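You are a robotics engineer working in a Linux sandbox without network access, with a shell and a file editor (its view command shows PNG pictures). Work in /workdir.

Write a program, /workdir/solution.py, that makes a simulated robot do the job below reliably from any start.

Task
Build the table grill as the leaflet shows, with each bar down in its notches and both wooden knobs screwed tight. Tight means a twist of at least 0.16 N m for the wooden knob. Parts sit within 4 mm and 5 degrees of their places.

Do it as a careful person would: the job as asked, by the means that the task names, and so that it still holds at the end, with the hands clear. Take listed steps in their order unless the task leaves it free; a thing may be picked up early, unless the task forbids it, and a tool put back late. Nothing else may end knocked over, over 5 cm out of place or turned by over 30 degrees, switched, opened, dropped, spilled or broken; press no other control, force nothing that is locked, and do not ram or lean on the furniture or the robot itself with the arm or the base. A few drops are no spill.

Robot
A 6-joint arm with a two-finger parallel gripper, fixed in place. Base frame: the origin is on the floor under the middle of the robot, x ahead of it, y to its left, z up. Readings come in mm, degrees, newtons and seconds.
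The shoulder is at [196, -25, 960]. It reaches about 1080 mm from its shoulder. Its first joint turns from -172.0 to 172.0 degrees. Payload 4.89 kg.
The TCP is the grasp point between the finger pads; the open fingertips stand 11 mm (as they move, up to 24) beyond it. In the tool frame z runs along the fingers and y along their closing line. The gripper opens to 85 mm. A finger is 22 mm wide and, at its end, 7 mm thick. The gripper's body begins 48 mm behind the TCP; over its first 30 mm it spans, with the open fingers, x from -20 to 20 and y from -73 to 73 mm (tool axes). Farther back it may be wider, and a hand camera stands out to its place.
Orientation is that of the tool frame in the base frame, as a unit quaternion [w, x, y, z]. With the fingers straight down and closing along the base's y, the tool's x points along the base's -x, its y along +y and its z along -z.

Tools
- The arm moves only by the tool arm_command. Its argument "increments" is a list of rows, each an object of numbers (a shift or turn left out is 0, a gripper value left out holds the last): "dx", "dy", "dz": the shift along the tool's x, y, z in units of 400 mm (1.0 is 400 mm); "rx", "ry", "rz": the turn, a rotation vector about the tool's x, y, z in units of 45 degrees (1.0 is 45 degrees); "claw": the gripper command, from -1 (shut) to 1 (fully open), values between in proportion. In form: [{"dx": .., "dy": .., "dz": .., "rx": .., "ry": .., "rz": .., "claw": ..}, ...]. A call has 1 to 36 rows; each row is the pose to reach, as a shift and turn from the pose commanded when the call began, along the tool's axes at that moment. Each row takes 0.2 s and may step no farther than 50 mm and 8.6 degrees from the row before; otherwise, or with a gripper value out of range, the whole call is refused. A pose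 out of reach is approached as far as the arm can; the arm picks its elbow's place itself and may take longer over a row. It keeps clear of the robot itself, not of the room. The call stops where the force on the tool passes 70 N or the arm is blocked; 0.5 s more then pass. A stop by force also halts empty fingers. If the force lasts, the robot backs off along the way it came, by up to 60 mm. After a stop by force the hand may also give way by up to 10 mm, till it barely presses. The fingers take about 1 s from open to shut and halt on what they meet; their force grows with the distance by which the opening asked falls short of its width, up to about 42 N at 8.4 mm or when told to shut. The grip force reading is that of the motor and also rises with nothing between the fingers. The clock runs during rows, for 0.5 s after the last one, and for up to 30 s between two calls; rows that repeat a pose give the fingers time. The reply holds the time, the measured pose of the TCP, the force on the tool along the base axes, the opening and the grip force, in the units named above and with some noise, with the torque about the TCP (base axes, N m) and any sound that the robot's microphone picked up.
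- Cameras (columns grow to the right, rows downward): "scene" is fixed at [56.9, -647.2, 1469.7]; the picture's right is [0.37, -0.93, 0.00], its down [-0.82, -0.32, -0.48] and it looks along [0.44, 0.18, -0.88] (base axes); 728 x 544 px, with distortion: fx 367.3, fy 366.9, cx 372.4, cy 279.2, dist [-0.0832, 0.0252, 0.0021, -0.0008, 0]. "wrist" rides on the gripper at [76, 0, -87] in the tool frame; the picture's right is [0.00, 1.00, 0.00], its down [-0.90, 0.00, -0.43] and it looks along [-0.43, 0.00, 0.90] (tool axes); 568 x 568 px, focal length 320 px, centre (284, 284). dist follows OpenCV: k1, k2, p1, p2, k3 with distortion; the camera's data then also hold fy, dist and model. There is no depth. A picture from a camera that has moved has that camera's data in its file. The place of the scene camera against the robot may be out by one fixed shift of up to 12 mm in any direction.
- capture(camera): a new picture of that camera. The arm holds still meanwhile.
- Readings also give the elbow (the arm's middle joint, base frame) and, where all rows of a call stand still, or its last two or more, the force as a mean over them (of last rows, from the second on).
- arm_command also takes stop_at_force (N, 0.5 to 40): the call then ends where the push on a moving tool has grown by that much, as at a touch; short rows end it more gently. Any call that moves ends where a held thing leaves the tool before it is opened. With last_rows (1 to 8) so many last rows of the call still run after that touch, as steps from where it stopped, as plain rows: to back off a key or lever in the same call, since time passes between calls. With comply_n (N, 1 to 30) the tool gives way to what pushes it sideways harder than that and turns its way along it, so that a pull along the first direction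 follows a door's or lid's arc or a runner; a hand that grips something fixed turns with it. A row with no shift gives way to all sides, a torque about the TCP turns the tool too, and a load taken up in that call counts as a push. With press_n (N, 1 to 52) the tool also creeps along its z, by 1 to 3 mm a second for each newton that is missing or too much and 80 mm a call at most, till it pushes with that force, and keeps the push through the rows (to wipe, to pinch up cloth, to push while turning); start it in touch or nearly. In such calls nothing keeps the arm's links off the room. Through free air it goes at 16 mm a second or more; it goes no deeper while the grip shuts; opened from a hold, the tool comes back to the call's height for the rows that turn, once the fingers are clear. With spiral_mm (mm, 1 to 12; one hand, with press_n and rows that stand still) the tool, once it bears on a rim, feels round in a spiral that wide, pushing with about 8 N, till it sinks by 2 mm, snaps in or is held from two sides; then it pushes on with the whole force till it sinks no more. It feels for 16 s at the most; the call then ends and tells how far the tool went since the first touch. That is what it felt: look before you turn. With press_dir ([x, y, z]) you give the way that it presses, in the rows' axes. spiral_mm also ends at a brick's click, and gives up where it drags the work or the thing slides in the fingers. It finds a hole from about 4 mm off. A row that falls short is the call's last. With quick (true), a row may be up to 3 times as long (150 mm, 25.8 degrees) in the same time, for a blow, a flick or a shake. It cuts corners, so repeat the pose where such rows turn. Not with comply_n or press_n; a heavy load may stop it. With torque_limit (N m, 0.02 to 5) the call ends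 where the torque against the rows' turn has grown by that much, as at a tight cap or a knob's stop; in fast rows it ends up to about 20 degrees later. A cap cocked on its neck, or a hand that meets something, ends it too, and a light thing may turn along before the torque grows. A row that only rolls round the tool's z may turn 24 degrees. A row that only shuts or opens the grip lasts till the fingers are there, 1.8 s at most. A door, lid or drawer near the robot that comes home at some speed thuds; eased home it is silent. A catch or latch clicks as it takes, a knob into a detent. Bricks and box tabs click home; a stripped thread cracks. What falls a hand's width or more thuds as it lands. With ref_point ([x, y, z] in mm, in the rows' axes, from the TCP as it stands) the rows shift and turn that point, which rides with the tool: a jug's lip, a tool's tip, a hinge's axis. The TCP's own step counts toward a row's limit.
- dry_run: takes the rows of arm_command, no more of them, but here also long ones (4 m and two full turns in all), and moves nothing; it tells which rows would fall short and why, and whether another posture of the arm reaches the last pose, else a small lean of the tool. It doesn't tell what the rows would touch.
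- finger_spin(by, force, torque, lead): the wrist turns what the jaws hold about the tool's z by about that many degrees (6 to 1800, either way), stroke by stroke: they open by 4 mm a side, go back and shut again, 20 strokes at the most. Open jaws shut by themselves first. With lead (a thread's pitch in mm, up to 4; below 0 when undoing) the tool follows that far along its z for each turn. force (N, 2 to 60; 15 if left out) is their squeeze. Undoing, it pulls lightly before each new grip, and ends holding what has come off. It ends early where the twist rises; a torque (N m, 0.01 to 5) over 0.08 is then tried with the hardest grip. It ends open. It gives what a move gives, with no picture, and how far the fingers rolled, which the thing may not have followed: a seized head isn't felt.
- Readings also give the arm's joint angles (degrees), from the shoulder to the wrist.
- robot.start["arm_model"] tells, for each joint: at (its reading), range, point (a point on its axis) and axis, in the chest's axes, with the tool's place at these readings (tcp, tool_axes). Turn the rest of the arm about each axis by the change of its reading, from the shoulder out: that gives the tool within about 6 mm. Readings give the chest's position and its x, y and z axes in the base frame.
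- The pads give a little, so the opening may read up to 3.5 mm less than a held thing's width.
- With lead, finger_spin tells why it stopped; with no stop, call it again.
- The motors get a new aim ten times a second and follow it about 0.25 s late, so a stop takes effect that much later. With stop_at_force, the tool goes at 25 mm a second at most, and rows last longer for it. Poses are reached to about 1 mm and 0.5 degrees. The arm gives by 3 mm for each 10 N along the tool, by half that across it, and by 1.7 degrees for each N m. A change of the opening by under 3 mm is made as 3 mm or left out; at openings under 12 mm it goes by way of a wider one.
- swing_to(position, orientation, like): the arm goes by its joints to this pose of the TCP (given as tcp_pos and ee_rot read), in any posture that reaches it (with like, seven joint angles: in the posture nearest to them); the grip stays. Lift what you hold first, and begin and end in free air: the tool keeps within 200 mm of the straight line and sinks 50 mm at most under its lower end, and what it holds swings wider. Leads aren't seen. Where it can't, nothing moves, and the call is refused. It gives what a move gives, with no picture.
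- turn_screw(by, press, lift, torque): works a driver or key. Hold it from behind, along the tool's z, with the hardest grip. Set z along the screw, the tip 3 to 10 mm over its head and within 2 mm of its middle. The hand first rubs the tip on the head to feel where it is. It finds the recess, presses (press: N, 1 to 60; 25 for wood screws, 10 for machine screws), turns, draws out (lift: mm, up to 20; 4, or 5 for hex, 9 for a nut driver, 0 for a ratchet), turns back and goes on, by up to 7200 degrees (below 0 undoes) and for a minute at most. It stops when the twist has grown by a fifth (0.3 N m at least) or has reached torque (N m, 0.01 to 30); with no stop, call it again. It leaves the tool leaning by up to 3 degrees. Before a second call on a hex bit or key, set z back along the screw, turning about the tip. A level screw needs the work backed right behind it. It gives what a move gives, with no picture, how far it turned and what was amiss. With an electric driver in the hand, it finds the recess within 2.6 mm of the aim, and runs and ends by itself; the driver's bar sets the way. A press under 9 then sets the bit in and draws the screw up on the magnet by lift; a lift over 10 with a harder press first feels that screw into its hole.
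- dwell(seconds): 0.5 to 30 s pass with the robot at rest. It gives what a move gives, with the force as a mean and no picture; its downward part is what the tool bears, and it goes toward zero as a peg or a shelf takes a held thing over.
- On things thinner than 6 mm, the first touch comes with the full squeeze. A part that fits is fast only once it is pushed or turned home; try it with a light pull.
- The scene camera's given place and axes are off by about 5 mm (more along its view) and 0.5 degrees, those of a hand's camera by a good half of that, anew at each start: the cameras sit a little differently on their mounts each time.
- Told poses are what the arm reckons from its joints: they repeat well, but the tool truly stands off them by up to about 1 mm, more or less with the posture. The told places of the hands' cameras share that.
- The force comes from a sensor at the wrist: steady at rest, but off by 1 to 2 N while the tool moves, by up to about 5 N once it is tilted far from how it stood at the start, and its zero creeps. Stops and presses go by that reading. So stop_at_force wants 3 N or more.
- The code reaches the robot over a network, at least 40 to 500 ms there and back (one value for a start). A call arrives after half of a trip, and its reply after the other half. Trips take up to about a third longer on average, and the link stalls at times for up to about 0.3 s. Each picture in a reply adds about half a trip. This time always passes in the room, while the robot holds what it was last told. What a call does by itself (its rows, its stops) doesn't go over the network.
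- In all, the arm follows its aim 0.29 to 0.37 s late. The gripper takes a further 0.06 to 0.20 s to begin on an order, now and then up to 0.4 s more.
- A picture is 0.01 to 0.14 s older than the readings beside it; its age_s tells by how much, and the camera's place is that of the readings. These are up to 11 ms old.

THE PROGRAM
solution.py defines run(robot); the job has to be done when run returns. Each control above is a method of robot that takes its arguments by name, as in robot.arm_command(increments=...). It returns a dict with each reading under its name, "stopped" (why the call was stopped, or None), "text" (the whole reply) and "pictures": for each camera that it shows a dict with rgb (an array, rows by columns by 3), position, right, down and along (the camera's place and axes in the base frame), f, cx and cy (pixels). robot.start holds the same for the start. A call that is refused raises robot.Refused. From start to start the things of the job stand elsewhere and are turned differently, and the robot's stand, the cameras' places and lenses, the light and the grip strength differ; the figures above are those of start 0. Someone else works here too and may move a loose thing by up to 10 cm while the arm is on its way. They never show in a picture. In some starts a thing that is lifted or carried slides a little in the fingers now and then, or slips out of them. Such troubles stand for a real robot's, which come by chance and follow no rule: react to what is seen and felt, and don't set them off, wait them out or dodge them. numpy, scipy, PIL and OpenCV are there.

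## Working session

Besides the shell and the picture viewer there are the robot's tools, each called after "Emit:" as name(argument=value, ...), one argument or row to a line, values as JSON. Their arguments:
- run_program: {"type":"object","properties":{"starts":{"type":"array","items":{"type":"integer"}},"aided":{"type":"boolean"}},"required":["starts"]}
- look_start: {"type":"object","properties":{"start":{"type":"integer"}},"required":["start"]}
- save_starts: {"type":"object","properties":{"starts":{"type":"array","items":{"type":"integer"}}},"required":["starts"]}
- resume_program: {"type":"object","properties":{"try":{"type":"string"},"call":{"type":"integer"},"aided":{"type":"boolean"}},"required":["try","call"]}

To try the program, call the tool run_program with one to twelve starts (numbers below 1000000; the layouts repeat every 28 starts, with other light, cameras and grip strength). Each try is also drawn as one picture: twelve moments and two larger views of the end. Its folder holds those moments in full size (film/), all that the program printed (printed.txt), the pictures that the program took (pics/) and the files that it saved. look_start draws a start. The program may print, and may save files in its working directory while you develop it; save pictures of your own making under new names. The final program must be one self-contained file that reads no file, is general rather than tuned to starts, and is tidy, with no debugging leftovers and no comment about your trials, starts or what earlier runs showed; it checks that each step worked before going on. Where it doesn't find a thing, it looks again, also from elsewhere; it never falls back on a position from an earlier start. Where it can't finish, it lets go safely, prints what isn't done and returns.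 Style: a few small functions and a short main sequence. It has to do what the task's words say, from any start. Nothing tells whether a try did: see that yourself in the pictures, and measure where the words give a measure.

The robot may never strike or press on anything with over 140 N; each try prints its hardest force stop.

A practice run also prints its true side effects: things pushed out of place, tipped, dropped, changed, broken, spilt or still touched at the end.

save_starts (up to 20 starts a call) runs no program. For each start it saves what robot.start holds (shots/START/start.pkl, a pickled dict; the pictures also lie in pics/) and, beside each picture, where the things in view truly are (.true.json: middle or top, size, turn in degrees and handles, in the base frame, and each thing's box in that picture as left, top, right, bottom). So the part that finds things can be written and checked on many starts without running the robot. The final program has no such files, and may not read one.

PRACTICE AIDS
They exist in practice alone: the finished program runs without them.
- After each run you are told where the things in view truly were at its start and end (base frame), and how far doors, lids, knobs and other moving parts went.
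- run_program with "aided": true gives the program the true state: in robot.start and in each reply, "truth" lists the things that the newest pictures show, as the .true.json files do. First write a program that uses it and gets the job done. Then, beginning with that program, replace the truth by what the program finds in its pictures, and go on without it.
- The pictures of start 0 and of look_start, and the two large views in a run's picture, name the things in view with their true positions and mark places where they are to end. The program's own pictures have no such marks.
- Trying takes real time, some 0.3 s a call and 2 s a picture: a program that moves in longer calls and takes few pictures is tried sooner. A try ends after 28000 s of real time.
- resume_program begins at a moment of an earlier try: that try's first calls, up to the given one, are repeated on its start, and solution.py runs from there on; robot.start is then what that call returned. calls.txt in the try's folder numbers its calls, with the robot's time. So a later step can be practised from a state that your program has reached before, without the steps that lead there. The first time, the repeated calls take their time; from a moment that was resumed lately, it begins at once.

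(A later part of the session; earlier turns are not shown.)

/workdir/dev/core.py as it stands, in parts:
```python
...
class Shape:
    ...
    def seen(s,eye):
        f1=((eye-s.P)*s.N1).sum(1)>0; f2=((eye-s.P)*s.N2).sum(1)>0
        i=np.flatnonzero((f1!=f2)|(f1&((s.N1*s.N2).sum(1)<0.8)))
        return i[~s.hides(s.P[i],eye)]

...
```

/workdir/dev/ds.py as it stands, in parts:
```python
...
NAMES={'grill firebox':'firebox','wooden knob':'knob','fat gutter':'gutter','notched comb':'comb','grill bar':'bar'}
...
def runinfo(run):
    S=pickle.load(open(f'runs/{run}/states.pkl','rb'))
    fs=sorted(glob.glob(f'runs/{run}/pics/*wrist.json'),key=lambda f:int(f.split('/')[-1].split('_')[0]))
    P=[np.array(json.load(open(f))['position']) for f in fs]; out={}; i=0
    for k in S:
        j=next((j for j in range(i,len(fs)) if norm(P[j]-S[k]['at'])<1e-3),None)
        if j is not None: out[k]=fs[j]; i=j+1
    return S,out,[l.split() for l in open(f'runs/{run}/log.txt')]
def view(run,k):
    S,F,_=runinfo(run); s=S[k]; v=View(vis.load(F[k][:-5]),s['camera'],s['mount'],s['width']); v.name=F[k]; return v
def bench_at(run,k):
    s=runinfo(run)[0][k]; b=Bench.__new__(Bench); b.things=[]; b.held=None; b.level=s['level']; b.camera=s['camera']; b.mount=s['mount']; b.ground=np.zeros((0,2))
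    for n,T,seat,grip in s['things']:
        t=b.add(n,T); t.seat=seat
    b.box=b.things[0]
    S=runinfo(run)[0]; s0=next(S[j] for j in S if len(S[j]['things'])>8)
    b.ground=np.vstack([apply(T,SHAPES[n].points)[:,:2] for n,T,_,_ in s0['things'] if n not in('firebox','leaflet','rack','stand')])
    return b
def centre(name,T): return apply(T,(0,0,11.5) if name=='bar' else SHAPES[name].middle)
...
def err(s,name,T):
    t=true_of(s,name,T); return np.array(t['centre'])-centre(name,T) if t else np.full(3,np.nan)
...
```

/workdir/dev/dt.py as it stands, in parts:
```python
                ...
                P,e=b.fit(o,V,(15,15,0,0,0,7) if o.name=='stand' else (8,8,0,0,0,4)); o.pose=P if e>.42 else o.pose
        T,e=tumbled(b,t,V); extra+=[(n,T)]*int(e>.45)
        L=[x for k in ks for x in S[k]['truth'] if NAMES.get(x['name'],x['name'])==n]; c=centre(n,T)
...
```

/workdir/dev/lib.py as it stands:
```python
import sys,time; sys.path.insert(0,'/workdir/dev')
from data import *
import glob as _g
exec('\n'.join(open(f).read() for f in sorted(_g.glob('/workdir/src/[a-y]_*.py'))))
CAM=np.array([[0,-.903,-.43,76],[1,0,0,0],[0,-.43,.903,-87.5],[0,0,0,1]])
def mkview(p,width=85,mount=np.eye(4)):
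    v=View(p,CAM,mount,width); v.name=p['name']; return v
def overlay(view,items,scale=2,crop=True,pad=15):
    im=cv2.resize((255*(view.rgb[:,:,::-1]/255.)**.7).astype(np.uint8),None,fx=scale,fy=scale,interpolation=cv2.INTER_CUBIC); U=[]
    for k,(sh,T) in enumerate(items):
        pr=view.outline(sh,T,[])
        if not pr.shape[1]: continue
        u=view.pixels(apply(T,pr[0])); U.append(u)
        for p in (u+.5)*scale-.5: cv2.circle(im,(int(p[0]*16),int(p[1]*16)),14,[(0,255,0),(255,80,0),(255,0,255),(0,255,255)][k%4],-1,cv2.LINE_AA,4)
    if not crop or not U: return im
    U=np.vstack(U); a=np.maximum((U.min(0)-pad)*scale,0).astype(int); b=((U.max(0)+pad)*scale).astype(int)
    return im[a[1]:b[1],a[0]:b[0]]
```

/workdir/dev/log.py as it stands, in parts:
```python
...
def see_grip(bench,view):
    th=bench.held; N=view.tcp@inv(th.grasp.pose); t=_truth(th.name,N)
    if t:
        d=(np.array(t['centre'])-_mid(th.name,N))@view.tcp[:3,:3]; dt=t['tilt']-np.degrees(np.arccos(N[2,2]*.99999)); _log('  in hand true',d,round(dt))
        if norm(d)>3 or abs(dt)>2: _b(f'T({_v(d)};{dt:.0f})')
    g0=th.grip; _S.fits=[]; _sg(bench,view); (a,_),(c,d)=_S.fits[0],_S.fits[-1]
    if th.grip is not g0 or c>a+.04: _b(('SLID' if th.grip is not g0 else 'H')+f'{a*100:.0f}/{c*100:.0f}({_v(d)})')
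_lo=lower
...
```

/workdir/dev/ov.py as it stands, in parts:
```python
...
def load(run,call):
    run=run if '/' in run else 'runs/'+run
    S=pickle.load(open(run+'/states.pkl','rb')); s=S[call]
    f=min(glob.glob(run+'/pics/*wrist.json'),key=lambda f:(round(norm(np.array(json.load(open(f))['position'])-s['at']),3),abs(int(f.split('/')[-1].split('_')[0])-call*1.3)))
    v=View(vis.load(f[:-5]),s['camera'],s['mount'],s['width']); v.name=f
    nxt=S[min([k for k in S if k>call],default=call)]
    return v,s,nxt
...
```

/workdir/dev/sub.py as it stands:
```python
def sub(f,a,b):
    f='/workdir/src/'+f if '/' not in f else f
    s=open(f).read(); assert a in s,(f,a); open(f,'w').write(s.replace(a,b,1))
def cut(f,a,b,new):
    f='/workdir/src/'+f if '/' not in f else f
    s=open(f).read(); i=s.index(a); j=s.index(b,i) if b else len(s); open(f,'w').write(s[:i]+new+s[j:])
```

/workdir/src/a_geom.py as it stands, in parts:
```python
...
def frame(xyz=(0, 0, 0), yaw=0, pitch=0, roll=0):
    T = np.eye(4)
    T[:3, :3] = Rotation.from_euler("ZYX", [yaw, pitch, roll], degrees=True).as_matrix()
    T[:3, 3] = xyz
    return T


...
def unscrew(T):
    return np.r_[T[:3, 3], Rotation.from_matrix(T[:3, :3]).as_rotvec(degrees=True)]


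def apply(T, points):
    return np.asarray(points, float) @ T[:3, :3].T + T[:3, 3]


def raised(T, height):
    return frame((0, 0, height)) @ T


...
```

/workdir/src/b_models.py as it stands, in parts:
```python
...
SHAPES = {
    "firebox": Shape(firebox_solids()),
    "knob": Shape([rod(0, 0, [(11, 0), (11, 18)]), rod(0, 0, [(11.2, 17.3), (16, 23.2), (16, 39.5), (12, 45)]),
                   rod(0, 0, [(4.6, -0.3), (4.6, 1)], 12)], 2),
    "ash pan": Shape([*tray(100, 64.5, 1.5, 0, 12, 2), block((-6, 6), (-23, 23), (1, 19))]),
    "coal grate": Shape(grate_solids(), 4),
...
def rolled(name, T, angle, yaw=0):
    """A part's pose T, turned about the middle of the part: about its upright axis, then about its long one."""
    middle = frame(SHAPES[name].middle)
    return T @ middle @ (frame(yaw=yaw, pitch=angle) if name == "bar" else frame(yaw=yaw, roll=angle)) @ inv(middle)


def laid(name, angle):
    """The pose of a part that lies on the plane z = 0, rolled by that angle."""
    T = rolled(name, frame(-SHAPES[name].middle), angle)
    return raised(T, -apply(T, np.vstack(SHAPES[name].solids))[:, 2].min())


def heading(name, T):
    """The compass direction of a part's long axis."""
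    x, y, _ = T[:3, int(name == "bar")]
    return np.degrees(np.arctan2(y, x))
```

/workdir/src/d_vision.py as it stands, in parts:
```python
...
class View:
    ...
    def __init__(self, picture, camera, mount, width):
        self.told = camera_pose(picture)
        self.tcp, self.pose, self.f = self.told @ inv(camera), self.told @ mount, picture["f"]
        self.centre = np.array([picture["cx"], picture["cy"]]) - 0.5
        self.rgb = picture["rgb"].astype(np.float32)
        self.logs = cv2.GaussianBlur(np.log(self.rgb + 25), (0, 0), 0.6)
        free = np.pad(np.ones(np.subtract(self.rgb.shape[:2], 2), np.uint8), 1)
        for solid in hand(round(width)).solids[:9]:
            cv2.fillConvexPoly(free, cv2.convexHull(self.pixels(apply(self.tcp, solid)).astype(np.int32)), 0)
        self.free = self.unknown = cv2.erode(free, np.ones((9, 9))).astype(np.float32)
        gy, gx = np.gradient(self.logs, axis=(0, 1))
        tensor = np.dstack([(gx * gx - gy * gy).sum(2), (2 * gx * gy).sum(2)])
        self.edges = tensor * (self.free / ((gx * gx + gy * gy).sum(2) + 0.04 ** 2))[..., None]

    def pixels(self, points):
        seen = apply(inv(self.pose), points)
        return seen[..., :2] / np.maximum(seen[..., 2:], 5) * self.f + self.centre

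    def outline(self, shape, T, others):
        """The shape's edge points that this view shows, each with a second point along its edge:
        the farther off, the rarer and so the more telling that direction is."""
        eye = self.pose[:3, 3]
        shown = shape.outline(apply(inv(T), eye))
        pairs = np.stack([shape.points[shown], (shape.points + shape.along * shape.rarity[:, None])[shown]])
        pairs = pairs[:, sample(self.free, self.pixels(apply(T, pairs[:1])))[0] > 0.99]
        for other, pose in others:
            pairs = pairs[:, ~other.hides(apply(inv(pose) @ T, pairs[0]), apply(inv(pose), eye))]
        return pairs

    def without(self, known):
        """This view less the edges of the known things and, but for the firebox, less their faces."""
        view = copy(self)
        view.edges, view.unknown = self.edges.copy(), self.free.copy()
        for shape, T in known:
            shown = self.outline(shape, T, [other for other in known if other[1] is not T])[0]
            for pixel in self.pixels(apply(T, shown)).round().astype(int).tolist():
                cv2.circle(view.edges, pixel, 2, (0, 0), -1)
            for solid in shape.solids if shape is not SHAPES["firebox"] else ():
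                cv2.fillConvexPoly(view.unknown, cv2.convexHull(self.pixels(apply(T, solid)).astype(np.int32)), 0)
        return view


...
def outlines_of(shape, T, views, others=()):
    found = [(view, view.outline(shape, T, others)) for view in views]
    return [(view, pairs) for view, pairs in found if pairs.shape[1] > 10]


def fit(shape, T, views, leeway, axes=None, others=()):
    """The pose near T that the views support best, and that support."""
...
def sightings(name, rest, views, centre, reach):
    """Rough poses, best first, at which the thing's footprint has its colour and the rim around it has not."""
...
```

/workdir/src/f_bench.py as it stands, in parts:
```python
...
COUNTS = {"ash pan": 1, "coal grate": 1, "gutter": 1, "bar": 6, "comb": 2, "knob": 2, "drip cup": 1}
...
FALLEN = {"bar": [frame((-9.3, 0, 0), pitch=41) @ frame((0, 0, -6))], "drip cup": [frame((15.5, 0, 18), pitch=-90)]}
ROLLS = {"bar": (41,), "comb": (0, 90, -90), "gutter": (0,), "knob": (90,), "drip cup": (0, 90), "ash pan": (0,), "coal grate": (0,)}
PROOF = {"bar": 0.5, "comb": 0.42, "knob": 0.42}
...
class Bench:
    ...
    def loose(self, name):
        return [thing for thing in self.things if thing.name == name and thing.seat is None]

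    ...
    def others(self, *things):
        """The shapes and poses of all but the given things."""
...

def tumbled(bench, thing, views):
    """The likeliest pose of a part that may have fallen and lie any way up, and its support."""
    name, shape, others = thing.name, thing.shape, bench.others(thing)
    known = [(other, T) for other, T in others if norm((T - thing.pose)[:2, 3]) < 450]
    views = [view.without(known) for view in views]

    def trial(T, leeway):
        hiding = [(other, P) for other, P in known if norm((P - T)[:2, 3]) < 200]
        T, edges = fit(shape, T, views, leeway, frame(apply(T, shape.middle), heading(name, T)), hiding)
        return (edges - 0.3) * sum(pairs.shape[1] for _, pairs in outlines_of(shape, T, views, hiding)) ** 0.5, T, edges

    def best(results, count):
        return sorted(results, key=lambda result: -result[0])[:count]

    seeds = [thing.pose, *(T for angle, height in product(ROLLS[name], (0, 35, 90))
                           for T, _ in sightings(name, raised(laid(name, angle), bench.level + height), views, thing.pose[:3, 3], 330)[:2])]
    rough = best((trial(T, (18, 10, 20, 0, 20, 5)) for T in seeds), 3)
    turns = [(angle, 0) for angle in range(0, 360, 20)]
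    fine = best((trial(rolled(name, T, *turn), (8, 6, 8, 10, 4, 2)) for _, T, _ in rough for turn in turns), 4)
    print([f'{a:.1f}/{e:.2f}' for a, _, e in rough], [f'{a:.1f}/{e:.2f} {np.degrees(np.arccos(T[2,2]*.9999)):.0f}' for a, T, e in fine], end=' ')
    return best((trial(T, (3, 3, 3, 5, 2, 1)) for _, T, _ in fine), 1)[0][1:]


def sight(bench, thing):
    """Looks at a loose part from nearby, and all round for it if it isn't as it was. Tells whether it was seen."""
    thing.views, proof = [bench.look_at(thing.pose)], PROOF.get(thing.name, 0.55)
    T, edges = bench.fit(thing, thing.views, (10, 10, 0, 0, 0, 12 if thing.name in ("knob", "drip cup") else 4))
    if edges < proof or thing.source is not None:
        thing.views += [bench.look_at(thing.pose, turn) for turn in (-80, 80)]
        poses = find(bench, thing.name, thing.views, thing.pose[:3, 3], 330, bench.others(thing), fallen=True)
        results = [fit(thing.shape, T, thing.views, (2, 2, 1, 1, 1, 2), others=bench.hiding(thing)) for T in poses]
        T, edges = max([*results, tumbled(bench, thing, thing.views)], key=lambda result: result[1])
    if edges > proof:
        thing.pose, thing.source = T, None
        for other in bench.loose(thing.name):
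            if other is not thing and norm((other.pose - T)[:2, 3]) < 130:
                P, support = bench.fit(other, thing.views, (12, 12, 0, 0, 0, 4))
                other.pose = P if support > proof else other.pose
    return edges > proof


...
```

View /workdir/dev/t.png

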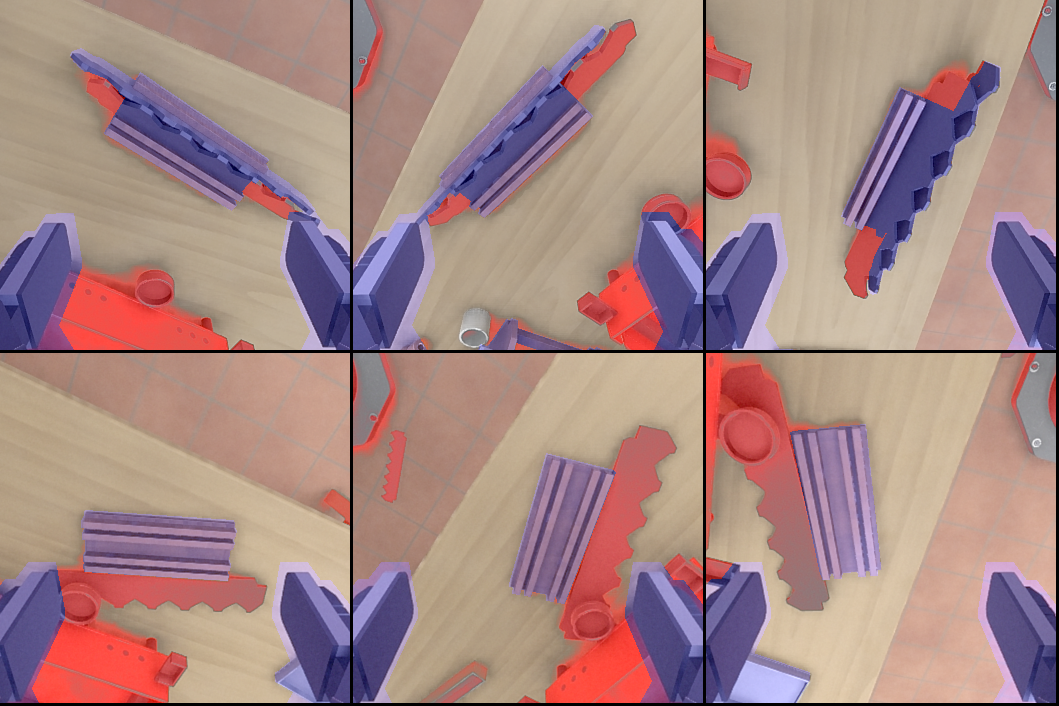

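```bash
cd /workdir; export OMP_NUM_THREADS=1 OPENBLAS_NUM_THREADS=1; cat > dev/e.py <<'E'
from sub import *
sub('d_vision.py','''less the edges of the known things and, but for the firebox, less their faces."""''','''less the edges of the known things, whose faces count for little."""''')
sub('d_vision.py','''shape.solids if shape is not SHAPES["firebox"] else ():
                cv2.fillConvexPoly(view.unknown, cv2.convexHull(self.pixels(apply(T, solid)).astype(np.int32)), 0)
''','''shape.solids:
                cv2.fillConvexPoly(view.unknown, self.silhouette(T, solid), 0.35)
        view.unknown *= self.free
''')
sub('d_vision.py','cv2.convexHull(self.pixels(apply(self.tcp, solid)).astype(np.int32)), 0)','self.silhouette(self.tcp, solid), 0)')
sub('d_vision.py','''    def outline(self, shape''','''    def silhouette(self, T, solid):
        return cv2.convexHull(self.pixels(apply(T, solid)).astype(np.int32))

    def outline(self, shape''')
cut('f_bench.py','def tumbled','def sight(','''def tumbled(bench, thing, views):
    """The likeliest pose of a part that may have fallen and lie any way up, or None."""
    name, shape = thing.name, thing.shape
    known = [(other, T) for other, T in bench.others(thing) if norm((T - thing.pose)[:2, 3]) < 450]
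    views = [view.without(known) for view in views]

    def likeliest(guesses, leeway, count):
        results = []
        for T in guesses:
            hiding = [(other, P) for other, P in known if norm((P - T)[:2, 3]) < 200]
            T, edges = fit(shape, T, views, leeway, frame(apply(T, shape.middle), heading(name, T)), hiding)
            length = sum(pairs.shape[1] for _, pairs in outlines_of(shape, T, views, hiding))
            results.append(((edges - 0.3) * length ** 0.5, T))
        print([f'{a:.1f}/{np.degrees(np.arccos(T[2,2]*.9999)):.0f}' for a, T in sorted(results, key=lambda result: -result[0])[:4]], end=' ')
        return sorted(results, key=lambda result: -result[0])[:count]

    rests = [raised(laid(name, angle), bench.level + height) for angle in ROLLS[name] for height in (0, 35, 90)]
    seeds = [T for rest in rests for T, _ in sightings(name, rest, views, thing.pose[:3, 3], 330)[:2]]
    rough = [T for _, T in likeliest([thing.pose, *seeds], (18, 10, 20, 0, 20, 5), 3)]
    if name in ROUND:
        turns = [(0, 0), (180, 0), *((90, yaw) for yaw in range(0, 360, 30))]
        fine = likeliest([rolled(name, frame(apply(T, shape.middle) - shape.middle), *turn) for T in rough for turn in turns], (8, 8, 8, 8, 8, 15), 4)
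    else:
        fine = likeliest([rolled(name, T, angle) for T in rough for angle in range(0, 360, 20)], (8, 6, 8, 10, 4, 2), 4)
    evidence, T = likeliest([T for _, T in fine], (3, 3, 3, 5, 2, 1), 1)[0]
    return T if evidence > 4 else None


''')
sub('f_bench.py','PROOF =','ROUND = ("knob", "drip cup")\nPROOF =')
sub('dev/dt.py','T,e=tumbled(b,t,V);','T=tumbled(b,t,V); e=float(T is not None); T=src if T is None else T;')
E
python3 dev/e.py; (python3 dev/dt.py bar,cup > dev/o1.txt 2>&1 &  python3 dev/dt.py comb,gutter,knob > dev/o2.txt 2>&1; wait); cat dev/o1.txt dev/o2.txt | tr -d "'" | paste - - | cut -c1-220
```

```text
0 drip cup [2.3/5, 1.6/12, 1.0/90, 0.1/90] [6.5/91, 6.5/91, 6.4/91, 6.4/91] [6.5/91, 6.5/91, 6.5/91, 6.5/91] 	     e1.00 tilt91 (array([ 1.1,  1.2, -1.2]), 90) 7s
0 bar [3.4/41, 1.7/44, 1.6/41, 1.4/14] [8.3/18, 6.5/22, 6.4/33, 6.2/21] [8.4/18, 8.3/18, 6.7/21, 6.3/33] 	     e1.00 tilt18 (array([2.1, 0.7, 0.2]), 18) 9s
0 bar [9.2/1, 6.0/41, 4.0/41, 3.9/41] [9.2/1, 9.2/1, 8.7/2, 7.8/149] [9.3/1, 9.3/1, 9.3/1, 7.8/149] 	     e1.00 tilt1 (array([ 1.4,  0.9, -0.7]), 0) 12s
5 drip cup [9.6/1, 9.6/1, 9.3/1, 2.1/90] [9.5/1, 9.5/1, 9.5/1, 7.8/179] [9.6/1, 9.5/1, 9.5/1, 7.8/179] 	     e1.00 tilt1 (array([-0. , -0.7, -0.3]), 0) 7s
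5 bar [10.3/13, 6.4/43, 5.5/41, 2.2/41] [10.9/14, 10.8/14, 10.8/14, 10.8/14] [10.8/14, 10.8/14, 10.8/14, 10.7/14] 	     e1.00 tilt14 (array([ 0.4, -0.1, -0.4]), 13) 13s
5 bar [8.0/15, 6.7/43, 3.3/41, 0.9/41] [9.3/13, 9.2/13, 9.1/13, 8.3/15] [9.3/13, 9.1/13, 9.1/13, 9.1/13] 	     e1.00 tilt13 (array([ 0.5, -0.7,  0.6]), 13) 12s
12 drip cup [8.8/1, 5.9/1, 1.8/90, 1.2/90] [8.7/1, 8.7/1, 8.6/1, 6.6/178] [8.7/1, 8.7/1, 8.7/1, 6.7/178] 	     e1.00 tilt1 (array([ 0.8, -1.7, -1.5]), 0) 6s
12 bar [9.4/1, 6.7/41, 2.0/41, 1.9/45] [9.6/2, 9.6/1, 9.5/1, 8.9/9] [9.6/1, 9.5/1, 9.5/1, 9.3/1] 	     e1.00 tilt1  11s
12 bar [8.0/1, 2.5/41, 1.8/41, 1.0/41] [8.0/1, 7.7/19, 7.7/26, 7.4/18] [8.1/1, 7.8/15, 7.7/27, 7.3/17] 	     e1.00 tilt1  9s
22 drip cup [7.5/1, 6.1/3, 1.7/90, -0.6/90] [7.6/1, 7.4/1, 7.4/1, 6.1/179] [7.5/1, 7.3/1, 7.2/1, 6.0/179] 	     e1.00 tilt1 (array([ 0.3,  0.6, -2.1]), 0) 8s
22 bar [6.3/41, 5.2/41, 4.4/44, 4.3/42] [9.3/18, 8.9/32, 8.5/24, 7.9/51] [9.4/18, 9.0/32, 8.6/24, 8.1/51] 	     e1.00 tilt18 (array([ 0.6,  0.5, -0.8]), 18) 10s
0 gutter [12.4/1, 12.2/1, 2.5/1, 1.6/1] [22.3/88, 22.3/88, 22.3/88, 22.3/87] [22.3/88, 22.3/88, 22.3/88, 22.3/88] 	     e1.00 tilt88 (array([ 1.3,  0.3, -0.9]), 90) 11s
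0 comb [6.6/90, 5.5/90, -2.6/91, -2.6/90] [9.4/94, 9.2/97, 8.7/95, 7.2/98] [7.1/98, 7.0/99, 6.8/95, 6.8/95] 	     e1.00 tilt98 (array([ 1.3,  0.3, -0.3]), 97) 19s
0 comb [6.4/1, 6.4/1, 5.5/1, 2.0/90] [6.5/1, 6.5/1, 6.5/1, 6.4/1] [6.5/1, 6.5/1, 6.5/1, 6.1/1] 	     e1.00 tilt1 (array([ 0.3,  0.8, -0. ]), 0) 18s
5 knob [5.7/90, 5.4/90, -0.3/89, -2.3/91] [5.7/90, 5.6/90, 5.3/90, 5.3/90] [5.7/90, 5.6/90, 5.4/90, 5.3/90] 	     e1.00 tilt90 (array([ 0.3, -0.8,  0.3]), 90) 6s
5 gutter [18.2/1, 7.3/8, 1.8/17, -0.7/14] [18.7/3, 18.5/4, 18.3/4, 17.6/177] [18.5/3, 18.5/3, 18.5/3, 17.6/177] 	     e1.00 tilt3 (array([ 0.1, -0.5,  0.5]), 0) 12s
5 comb [2.0/90, -0.0/90, -3.7/2, -3.7/90] [9.4/113, 9.2/113, 9.2/113, 9.1/113] [9.2/113, 9.1/113, 9.1/113, 9.1/113] 	     e1.00 tilt113 (array([ 0.5, -0.9, -0.4]), 112) 19s
5 comb [6.0/90, 4.5/90, 2.0/90, 0.6/90] [7.5/97, 7.2/96, 6.9/93, 6.7/93] [7.1/96, 7.0/94, 6.9/97, 6.7/97] 	     e1.00 tilt96 (array([ 0.9, -0.8,  0.2]), 96) 16s
12 knob [-0.4/90, -0.9/106, -1.0/90, -1.4/90] [6.3/178, 2.8/2, 2.1/4, 1.8/172] [6.4/178, 2.9/4, 2.1/4, 2.1/173] 	     e1.00 tilt178  8s
12 gutter [13.1/1, 2.2/1, 0.1/11, 0.1/5] [21.0/89, 21.0/89, 20.4/90, 18.0/89] [21.0/90, 21.0/90, 21.0/90, 17.6/89] 	     e1.00 tilt90  10s
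12 comb [2.3/90, 0.5/90, -0.0/90, -0.7/90] [9.1/112, 8.7/112, 8.6/112, 8.5/108] [8.7/108, 8.5/112, 8.5/112, 8.5/112] 	     e1.00 tilt108  16s
12 comb [0.1/90, 0.1/8, -0.4/90, -0.6/90] [2.4/34, 2.1/74, 1.8/45, 1.7/60] [2.4/38, 2.3/33, 2.0/74, 1.8/57] 	     e0.00 tilt1  12s
22 knob [6.0/89, -0.2/90, -1.2/90, -1.7/89] [6.0/89, 6.0/89, 5.9/89, 5.8/90] [6.0/90, 6.0/90, 5.9/90, 5.8/90] 	     e1.00 tilt90 (array([ 0.8,  0.2, -1.4]), 90) 8s
22 gutter [18.7/1, 16.9/1, 6.7/5, -1.3/9] [20.2/1, 20.1/1, 19.8/2, 19.5/179] [20.3/1, 20.3/1, 20.2/1, 18.9/179] 	     e1.00 tilt1 (array([ 0.6,  1. , -1.4]), 0) 14s
22 comb [-1.7/90, -3.4/16, -3.6/90, -3.8/7] [-1.0/56, -1.4/93, -1.5/97, -1.5/56] [-1.0/55, -1.4/95, -1.4/98, -1.7/53] 	     e0.00 tilt1 (array([-22.2,  25.7,  -4.4]), 34) 15s
```

```bash
cd /workdir; export OMP_NUM_THREADS=1 OPENBLAS_NUM_THREADS=1; cat > dev/e.py <<'E'
from sub import *
sub('f_bench.py','length ** 0.5, T','length / len(shape.points), T')
sub('f_bench.py',"f'{a:.1f}/","f'{a*100:.0f}/")
sub('f_bench.py',"evidence > 4","evidence > 0.15")
E
python3 dev/e.py; grep -n -A14 "gutter" runs/032_start1/log.txt | grep -E "sight|fit|MISHAP|tumbled" | head -12 | cut -c1-150; cat > dev/x5.py <<'E'
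from ds import *
run='033_start22'
n,src,ks,i=[d for d in pickle.load(open(f'runs/{run}/drops.pkl','rb')) if d[0]=='comb'][0]
b=bench_at(run,ks[0]); t=b.things[i]; V=[view(run,k) for k in ks]
for o in b.things[1:]:
    if o is not t and o.name!='leaflet' and norm((o.pose-src)[:2,3])<250:
        P,e=b.fit(o,V,(15,15,0,0,0,7) if o.name=='stand' else (8,8,0,0,0,4)); print(o.name,e,unscrew(inv(o.pose)@P)); o.pose=P if e>.42 else o.pose
print([x for x in runinfo(run)[0][ks[0]]['truth'] if 'comb' in x['name']],centre('comb',src))
for a in (34,-34):
    t.pose=frame((-22.2-1,25.7-1,-4.4))@rolled('comb',src,a); tumbled(b,t,V); print()
E
python3 dev/x5.py
```

```text
145:171  702   fit gutter 1 10 0.78 [-0.3 -0.5 -0.   0.  -0.  -0. ]  true[-0.1  2.1 -1.6] tilt0
146:171  702 sight gutter True true[-0.1  2.1 -1.6] tilt0 cpu0
149:174  715   fit gutter 1 4 0.88 [ 0.2  0.5  0.  -0.   0.   0. ]  true[-0.4  1.6 -1.7] tilt0
150:174  715   fit gutter 2 4 0.83 [ 0.2  0.4 -0.3 -0.  -0.   0. ]  true[-0.3  1.7 -1.3] tilt0
154:177  723 !! MISHAP take the gutter didn't come up
156:180  729   fit gutter 1 10 0.35 [-13.1   6.1  -0.    0.   -0.   -1.6]  true[-30.2  -2.4  -1.3] tilt180
158:184  739   fit gutter 3 2 0.60 [-0.   0.1  0.6 -0.  -0.5 -0. ]  true[-1.1  1.6 -2.2] tilt180
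159-184  739 tumbled 0.27 true[-32.2   4.8   6.5] tilt180 mine 5 cpu3
160:184  739 sight gutter True true[-1.1  1.6 -2.2] tilt180 cpu5
163:187  759   fit gutter 1 4 0.48 [ 0.1 -0.1  0.1  0.  -0.   0. ]  true[-1.2  1.8 -2.3] tilt180
164:187  759   fit gutter 4 4 0.57 [ 0.  -0.1  0.1  0.   0.  -0. ]  true[-1.1  1.7 -2.3] tilt180
169:193  773   fit gutter 1 0.5 0.35 [-0.2 -1.4 -0.4  0.3  0.1 -0. ] hand true[-0.4  2.  -1.8] tilt180
comb 0.48785965656332925 [ 0.7  6.9 -0.  -0.   0.  -0.3]
stand 0.5174630719775275 [ 0.6  1.8  0.  -0.   0.  -0.3]
[{'name': 'notched comb', 'centre': [600.0, 240.0, 781.0], 'size': [252.0, 4.0, 51.0], 'yaw': -103.0, 'tilt': 7, 'foot_top_z': [756.0, 807.0]}, {'name': 'notched comb', 'centre': [618.0, 256.0, 778.0], 'size': [252.0, 4.0, 51.0], 'yaw': -103.0, 'tilt': 34, 'foot_top_z': [756.0, 800.0]}, {'name': 'comb stand', 'centre': [621.0, 235.0, 758.0], 'size': [150.0, 66.0, 17.0], 'yaw': -103.0, 'tilt': 0, 'foot_top_z': [750.0, 767.0]}] [640.2 230.3 782.4]
['-6/90', '-14/90', '-16/3', '-24/90'] ['10/174', '7/165', '4/166', '-2/13'] ['11/174', '7/165', '5/170', '-1/14'] 
['22/34', '-6/90', '-14/1', '-21/90'] ['22/34', '5/165', '5/173', '4/40'] ['22/34', '21/34', '14/162', '10/174'] 
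```

```bash
cd /workdir; export OMP_NUM_THREADS=1 OPENBLAS_NUM_THREADS=1; cat > dev/e.py <<'E'
from sub import *
sub('f_bench.py','"comb": (0, 90, -90)','"comb": (0, 35, -35, 95, -95)')
E
python3 dev/e.py; cat > dev/x5.py <<'E'
from ds import *
run='032_start1'; b=bench_at(run,180); t=b.loose('gutter')[0]; T=tumbled(b,t,[view(run,k) for k in (180,182,184)]); print(err(runinfo(run)[0][184],'gutter',T))
E
(python3 dev/x5.py > dev/o1.txt;  python3 dev/dt.py bar,cup,knob >> dev/o1.txt 2>&1 )&  python3 dev/dt.py comb,gutter > dev/o2.txt 2>&1; wait; head -1 dev/o1.txt; (tail -n +2 dev/o1.txt; cat dev/o2.txt) | tr -d "'" | paste - - | sed -E 's/\[[^]]*\] \[[^]]*\] \[/[/; s/array//' | cut -c1-220
```

```text
['67/1', '46/3', '-1/18', '-4/5'] ['105/179', '105/179', '105/179', '105/179'] ['105/179', '105/179', '105/179', '105/179'] [-1.1  1.6 -2. ]
0 drip cup [32/91, 32/91, 32/91, 32/91] 	     e1.00 tilt91 (([ 1.1,  1.2, -1.2]), 90) 7s
0 bar [60/18, 60/18, 60/18, 59/18] 	     e1.00 tilt18 (([2. , 0.6, 0.3]), 18) 11s
0 bar [69/1, 69/1, 69/1, 69/1] 	     e1.00 tilt1 (([ 1.3,  0.9, -0.7]), 0) 11s
5 drip cup [47/1, 47/1, 47/1, 32/179] 	     e1.00 tilt1 (([-0. , -0.7, -0.3]), 0) 7s
5 knob [12/90, 12/90, 12/90, 12/90] 	     e0.00 tilt90 (([-87.4,  30.5,   0.4]), 90) 7s
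5 bar [78/14, 77/14, 77/14, 77/14] 	     e1.00 tilt14 (([ 0.4, -0.3, -0.4]), 13) 13s
5 bar [68/13, 68/13, 68/13, 61/32] 	     e1.00 tilt13 (([ 0.5, -0.5,  0.5]), 13) 12s
12 drip cup [43/1, 42/1, 42/1, 27/178] 	     e1.00 tilt1 (([ 0.8, -1.7, -1.5]), 0) 6s
12 knob [16/178, 15/175, 7/4, 5/7] 	     e1.00 tilt178  8s
12 bar [68/1, 68/1, 68/2, 65/10] 	     e1.00 tilt1  12s
12 bar [60/1, 56/27, 54/18, 52/16] 	     e1.00 tilt1  9s
22 drip cup [36/1, 35/1, 35/1, 24/179] 	     e1.00 tilt1 (([ 0.3,  0.6, -2.2]), 0) 8s
22 knob [14/90, 14/90, 14/90, 13/89] 	     e0.00 tilt1 (([  7.2, -40.9,  -7.3]), 90) 8s
22 bar [65/18, 63/32, 59/24, 57/51] 	     e1.00 tilt18 (([ 0.6,  0.5, -0.8]), 18) 10s
0 gutter [121/88, 121/88, 121/88, 121/88] 	     e1.00 tilt88 (([ 1.3,  0.3, -0.9]), 90) 13s
0 comb [41/95, 40/95, 40/95, 40/94] 	     e1.00 tilt95 (([1.4, 0.1, 0.6]), 97) 24s
0 comb [41/1, 41/1, 41/1, 41/1] 	     e1.00 tilt1 (([ 0.3,  0.8, -0. ]), 0) 20s
5 gutter [102/3, 102/3, 94/94, 89/177] 	     e1.00 tilt3 (([ 0.1, -0.6,  0.5]), 0) 12s
5 comb [58/113, 58/113, 58/113, 58/113] 	     e1.00 tilt113 (([ 0.5, -0.9, -0.4]), 112) 23s
5 comb [30/96, 29/95, 29/97, 23/51] 	     e1.00 tilt96 (([ 0.9, -0.8,  0.2]), 96) 20s
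12 gutter [114/90, 114/90, 114/90, 83/89] 	     e1.00 tilt90  8s
12 comb [55/112, 55/112, 55/112, 55/112] 	     e1.00 tilt112  23s
12 comb [10/88, 9/76, 7/61, 6/33] 	     e0.00 tilt1  15s
22 gutter [111/1, 111/1, 111/1, 111/1] 	     e1.00 tilt1 (([ 0.6,  1. , -1.4]), 0) 13s
22 comb [22/34, 21/34, -6/28, -8/40] 	     e1.00 tilt34 (([ 0.6,  0.7, -1.6]), 34) 18s
```

```bash
cd /workdir; export OMP_NUM_THREADS=1 OPENBLAS_NUM_THREADS=1; cat > dev/x6.py <<'E'
from ds import *
n=0
for f in sorted(glob.glob('runs/*/states.pkl')):
    if '033_' in f: continue
    try: S=pickle.load(open(f,'rb'))
    except Exception: continue
    if not any(s['truth'] for s in S.values()): continue
    n+=1; seen={}; out=[]
    for k,s in S.items():
        box=[t for t in s['truth'] if 'firebox' in t['name']]
        for t in s['truth']:
            c=np.array(t['centre']); L=seen.setdefault(t['name'],[]); cnt=COUNTS.get(NAMES.get(t['name'],t['name']),1)
            if all(norm(c-p)>18 for p in L):
                if len(L)>=cnt and c[2]<(775 if cnt<6 and 'comb' not in t['name'] and 'box' not in t['name'] and 'rack' not in t['name'] else 800) and not('bar' in t['name'] and cnt==6 and min(norm(c-p) for p in L)<35) and not ('firebox' in t['name'] and k>25): out.append(f"{t['name'].split()[-1]}@{k}:{min(norm(c-p) for p in L):.0f}")
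                L.append(c)
    if out: print(f[5:-11],max(S),*out[:6])
print(n)
E
python3 dev/x6.py; grep -h -B1 -A4 "put$" runs/032_start7/log.txt | head -0; grep -hE "build_in|stop_a=4" runs/032_start7/log.txt | cut -c1-120 | head -22
```

```text
019_start10 243 knob@76:260 cup@243:74
020_start10 356 knob@33:95 knob@71:51 knob@138:234
020_start18 254 grate@139:184
024_start0 633 knob@44:179
024_start12 408 knob@33:105
024_start22 350 grate@124:95 grate@161:156
024_start5 314 grate@126:152
024_start7 327 knob@55:82
025_start0 360 knob@45:186 grate@149:257
025_start14 449 grate@143:204 comb@255:48
025_start16 274 knob@46:68 grate@154:177
025_start26 414 knob@56:158 grate@176:62 grate@179:38 comb@288:136 comb@288:35
030_start12 105 rack@36:20
032_start1 411 knob@68:75 gutter@180:43
032_start14 145 grate@135:63 grate@138:27
032_start16 230 grate@143:166
032_start26 443 knob@69:59
032_start7 430 knob@68:84
32
 40   86 build_in knob 
 65  178 build_in knob 
 82  224     arm_co stop_a=4 [893.9 302.9 869. ] F [ 0.4 -0.3  0.6] Mz 0.02 w 31.2 row 16: the force on the tool
103  427 build_in knob 
116  462     arm_co stop_a=4 [923.2 -33.  858.9] F [ 0.5 -0.9 -0.1] Mz 0.06 w 31.7 row 22: the force on the tool
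136  671 build_in ash pan 
149  705     arm_co stop_a=4 [914.9 136.3 811.7] F [ 1.6 -1.2 -2. ] Mz 0.0 w 14.0 row 33: the force on the tool
155  714 build_in coal grate 
168  746     arm_co stop_a=4 [906.1 136.1 837.7] F [ 1.1 -0.7 -2.1] Mz 0.06 w 14.0 row 27: the force on the tool
174  755 build_in drip cup 
187  789     arm_co stop_a=4 [817.5 129.  821.4] F [ 1.   0.8 -0.5] Mz -0.02 w 35.9 row 29: the force on the tool
194  804 build_in gutter 
207  849     arm_co stop_a=4 [817.5 130.3 846.3] F [ 1.3 -1.6  0.3] Mz -0.01 w 22.1 row 24: the force on the tool
213  859 build_in comb 
227  900     arm_co stop_a=4 [864.9 133.9 873.6] F [ 1.2 -1.3 -2.9] Mz 0.0 w 3.9 row 22: the force on the tool
234  919 build_in comb 
248  955     arm_co stop_a=4 [961.1 140.8 882.5] F [ 1.5 -0.3 -3. ] Mz 0.01 w 3.9 row 12: the force on the tool
255  977 build_in bar 
268 1006 build_in bar 
281 1036     arm_co stop_a=4 [827.1 225.4 881. ] F [ 1.6  0.5 -0.2] Mz 0.15 w 23.9 
287 1044 build_in bar 
300 1072 build_in bar 
```

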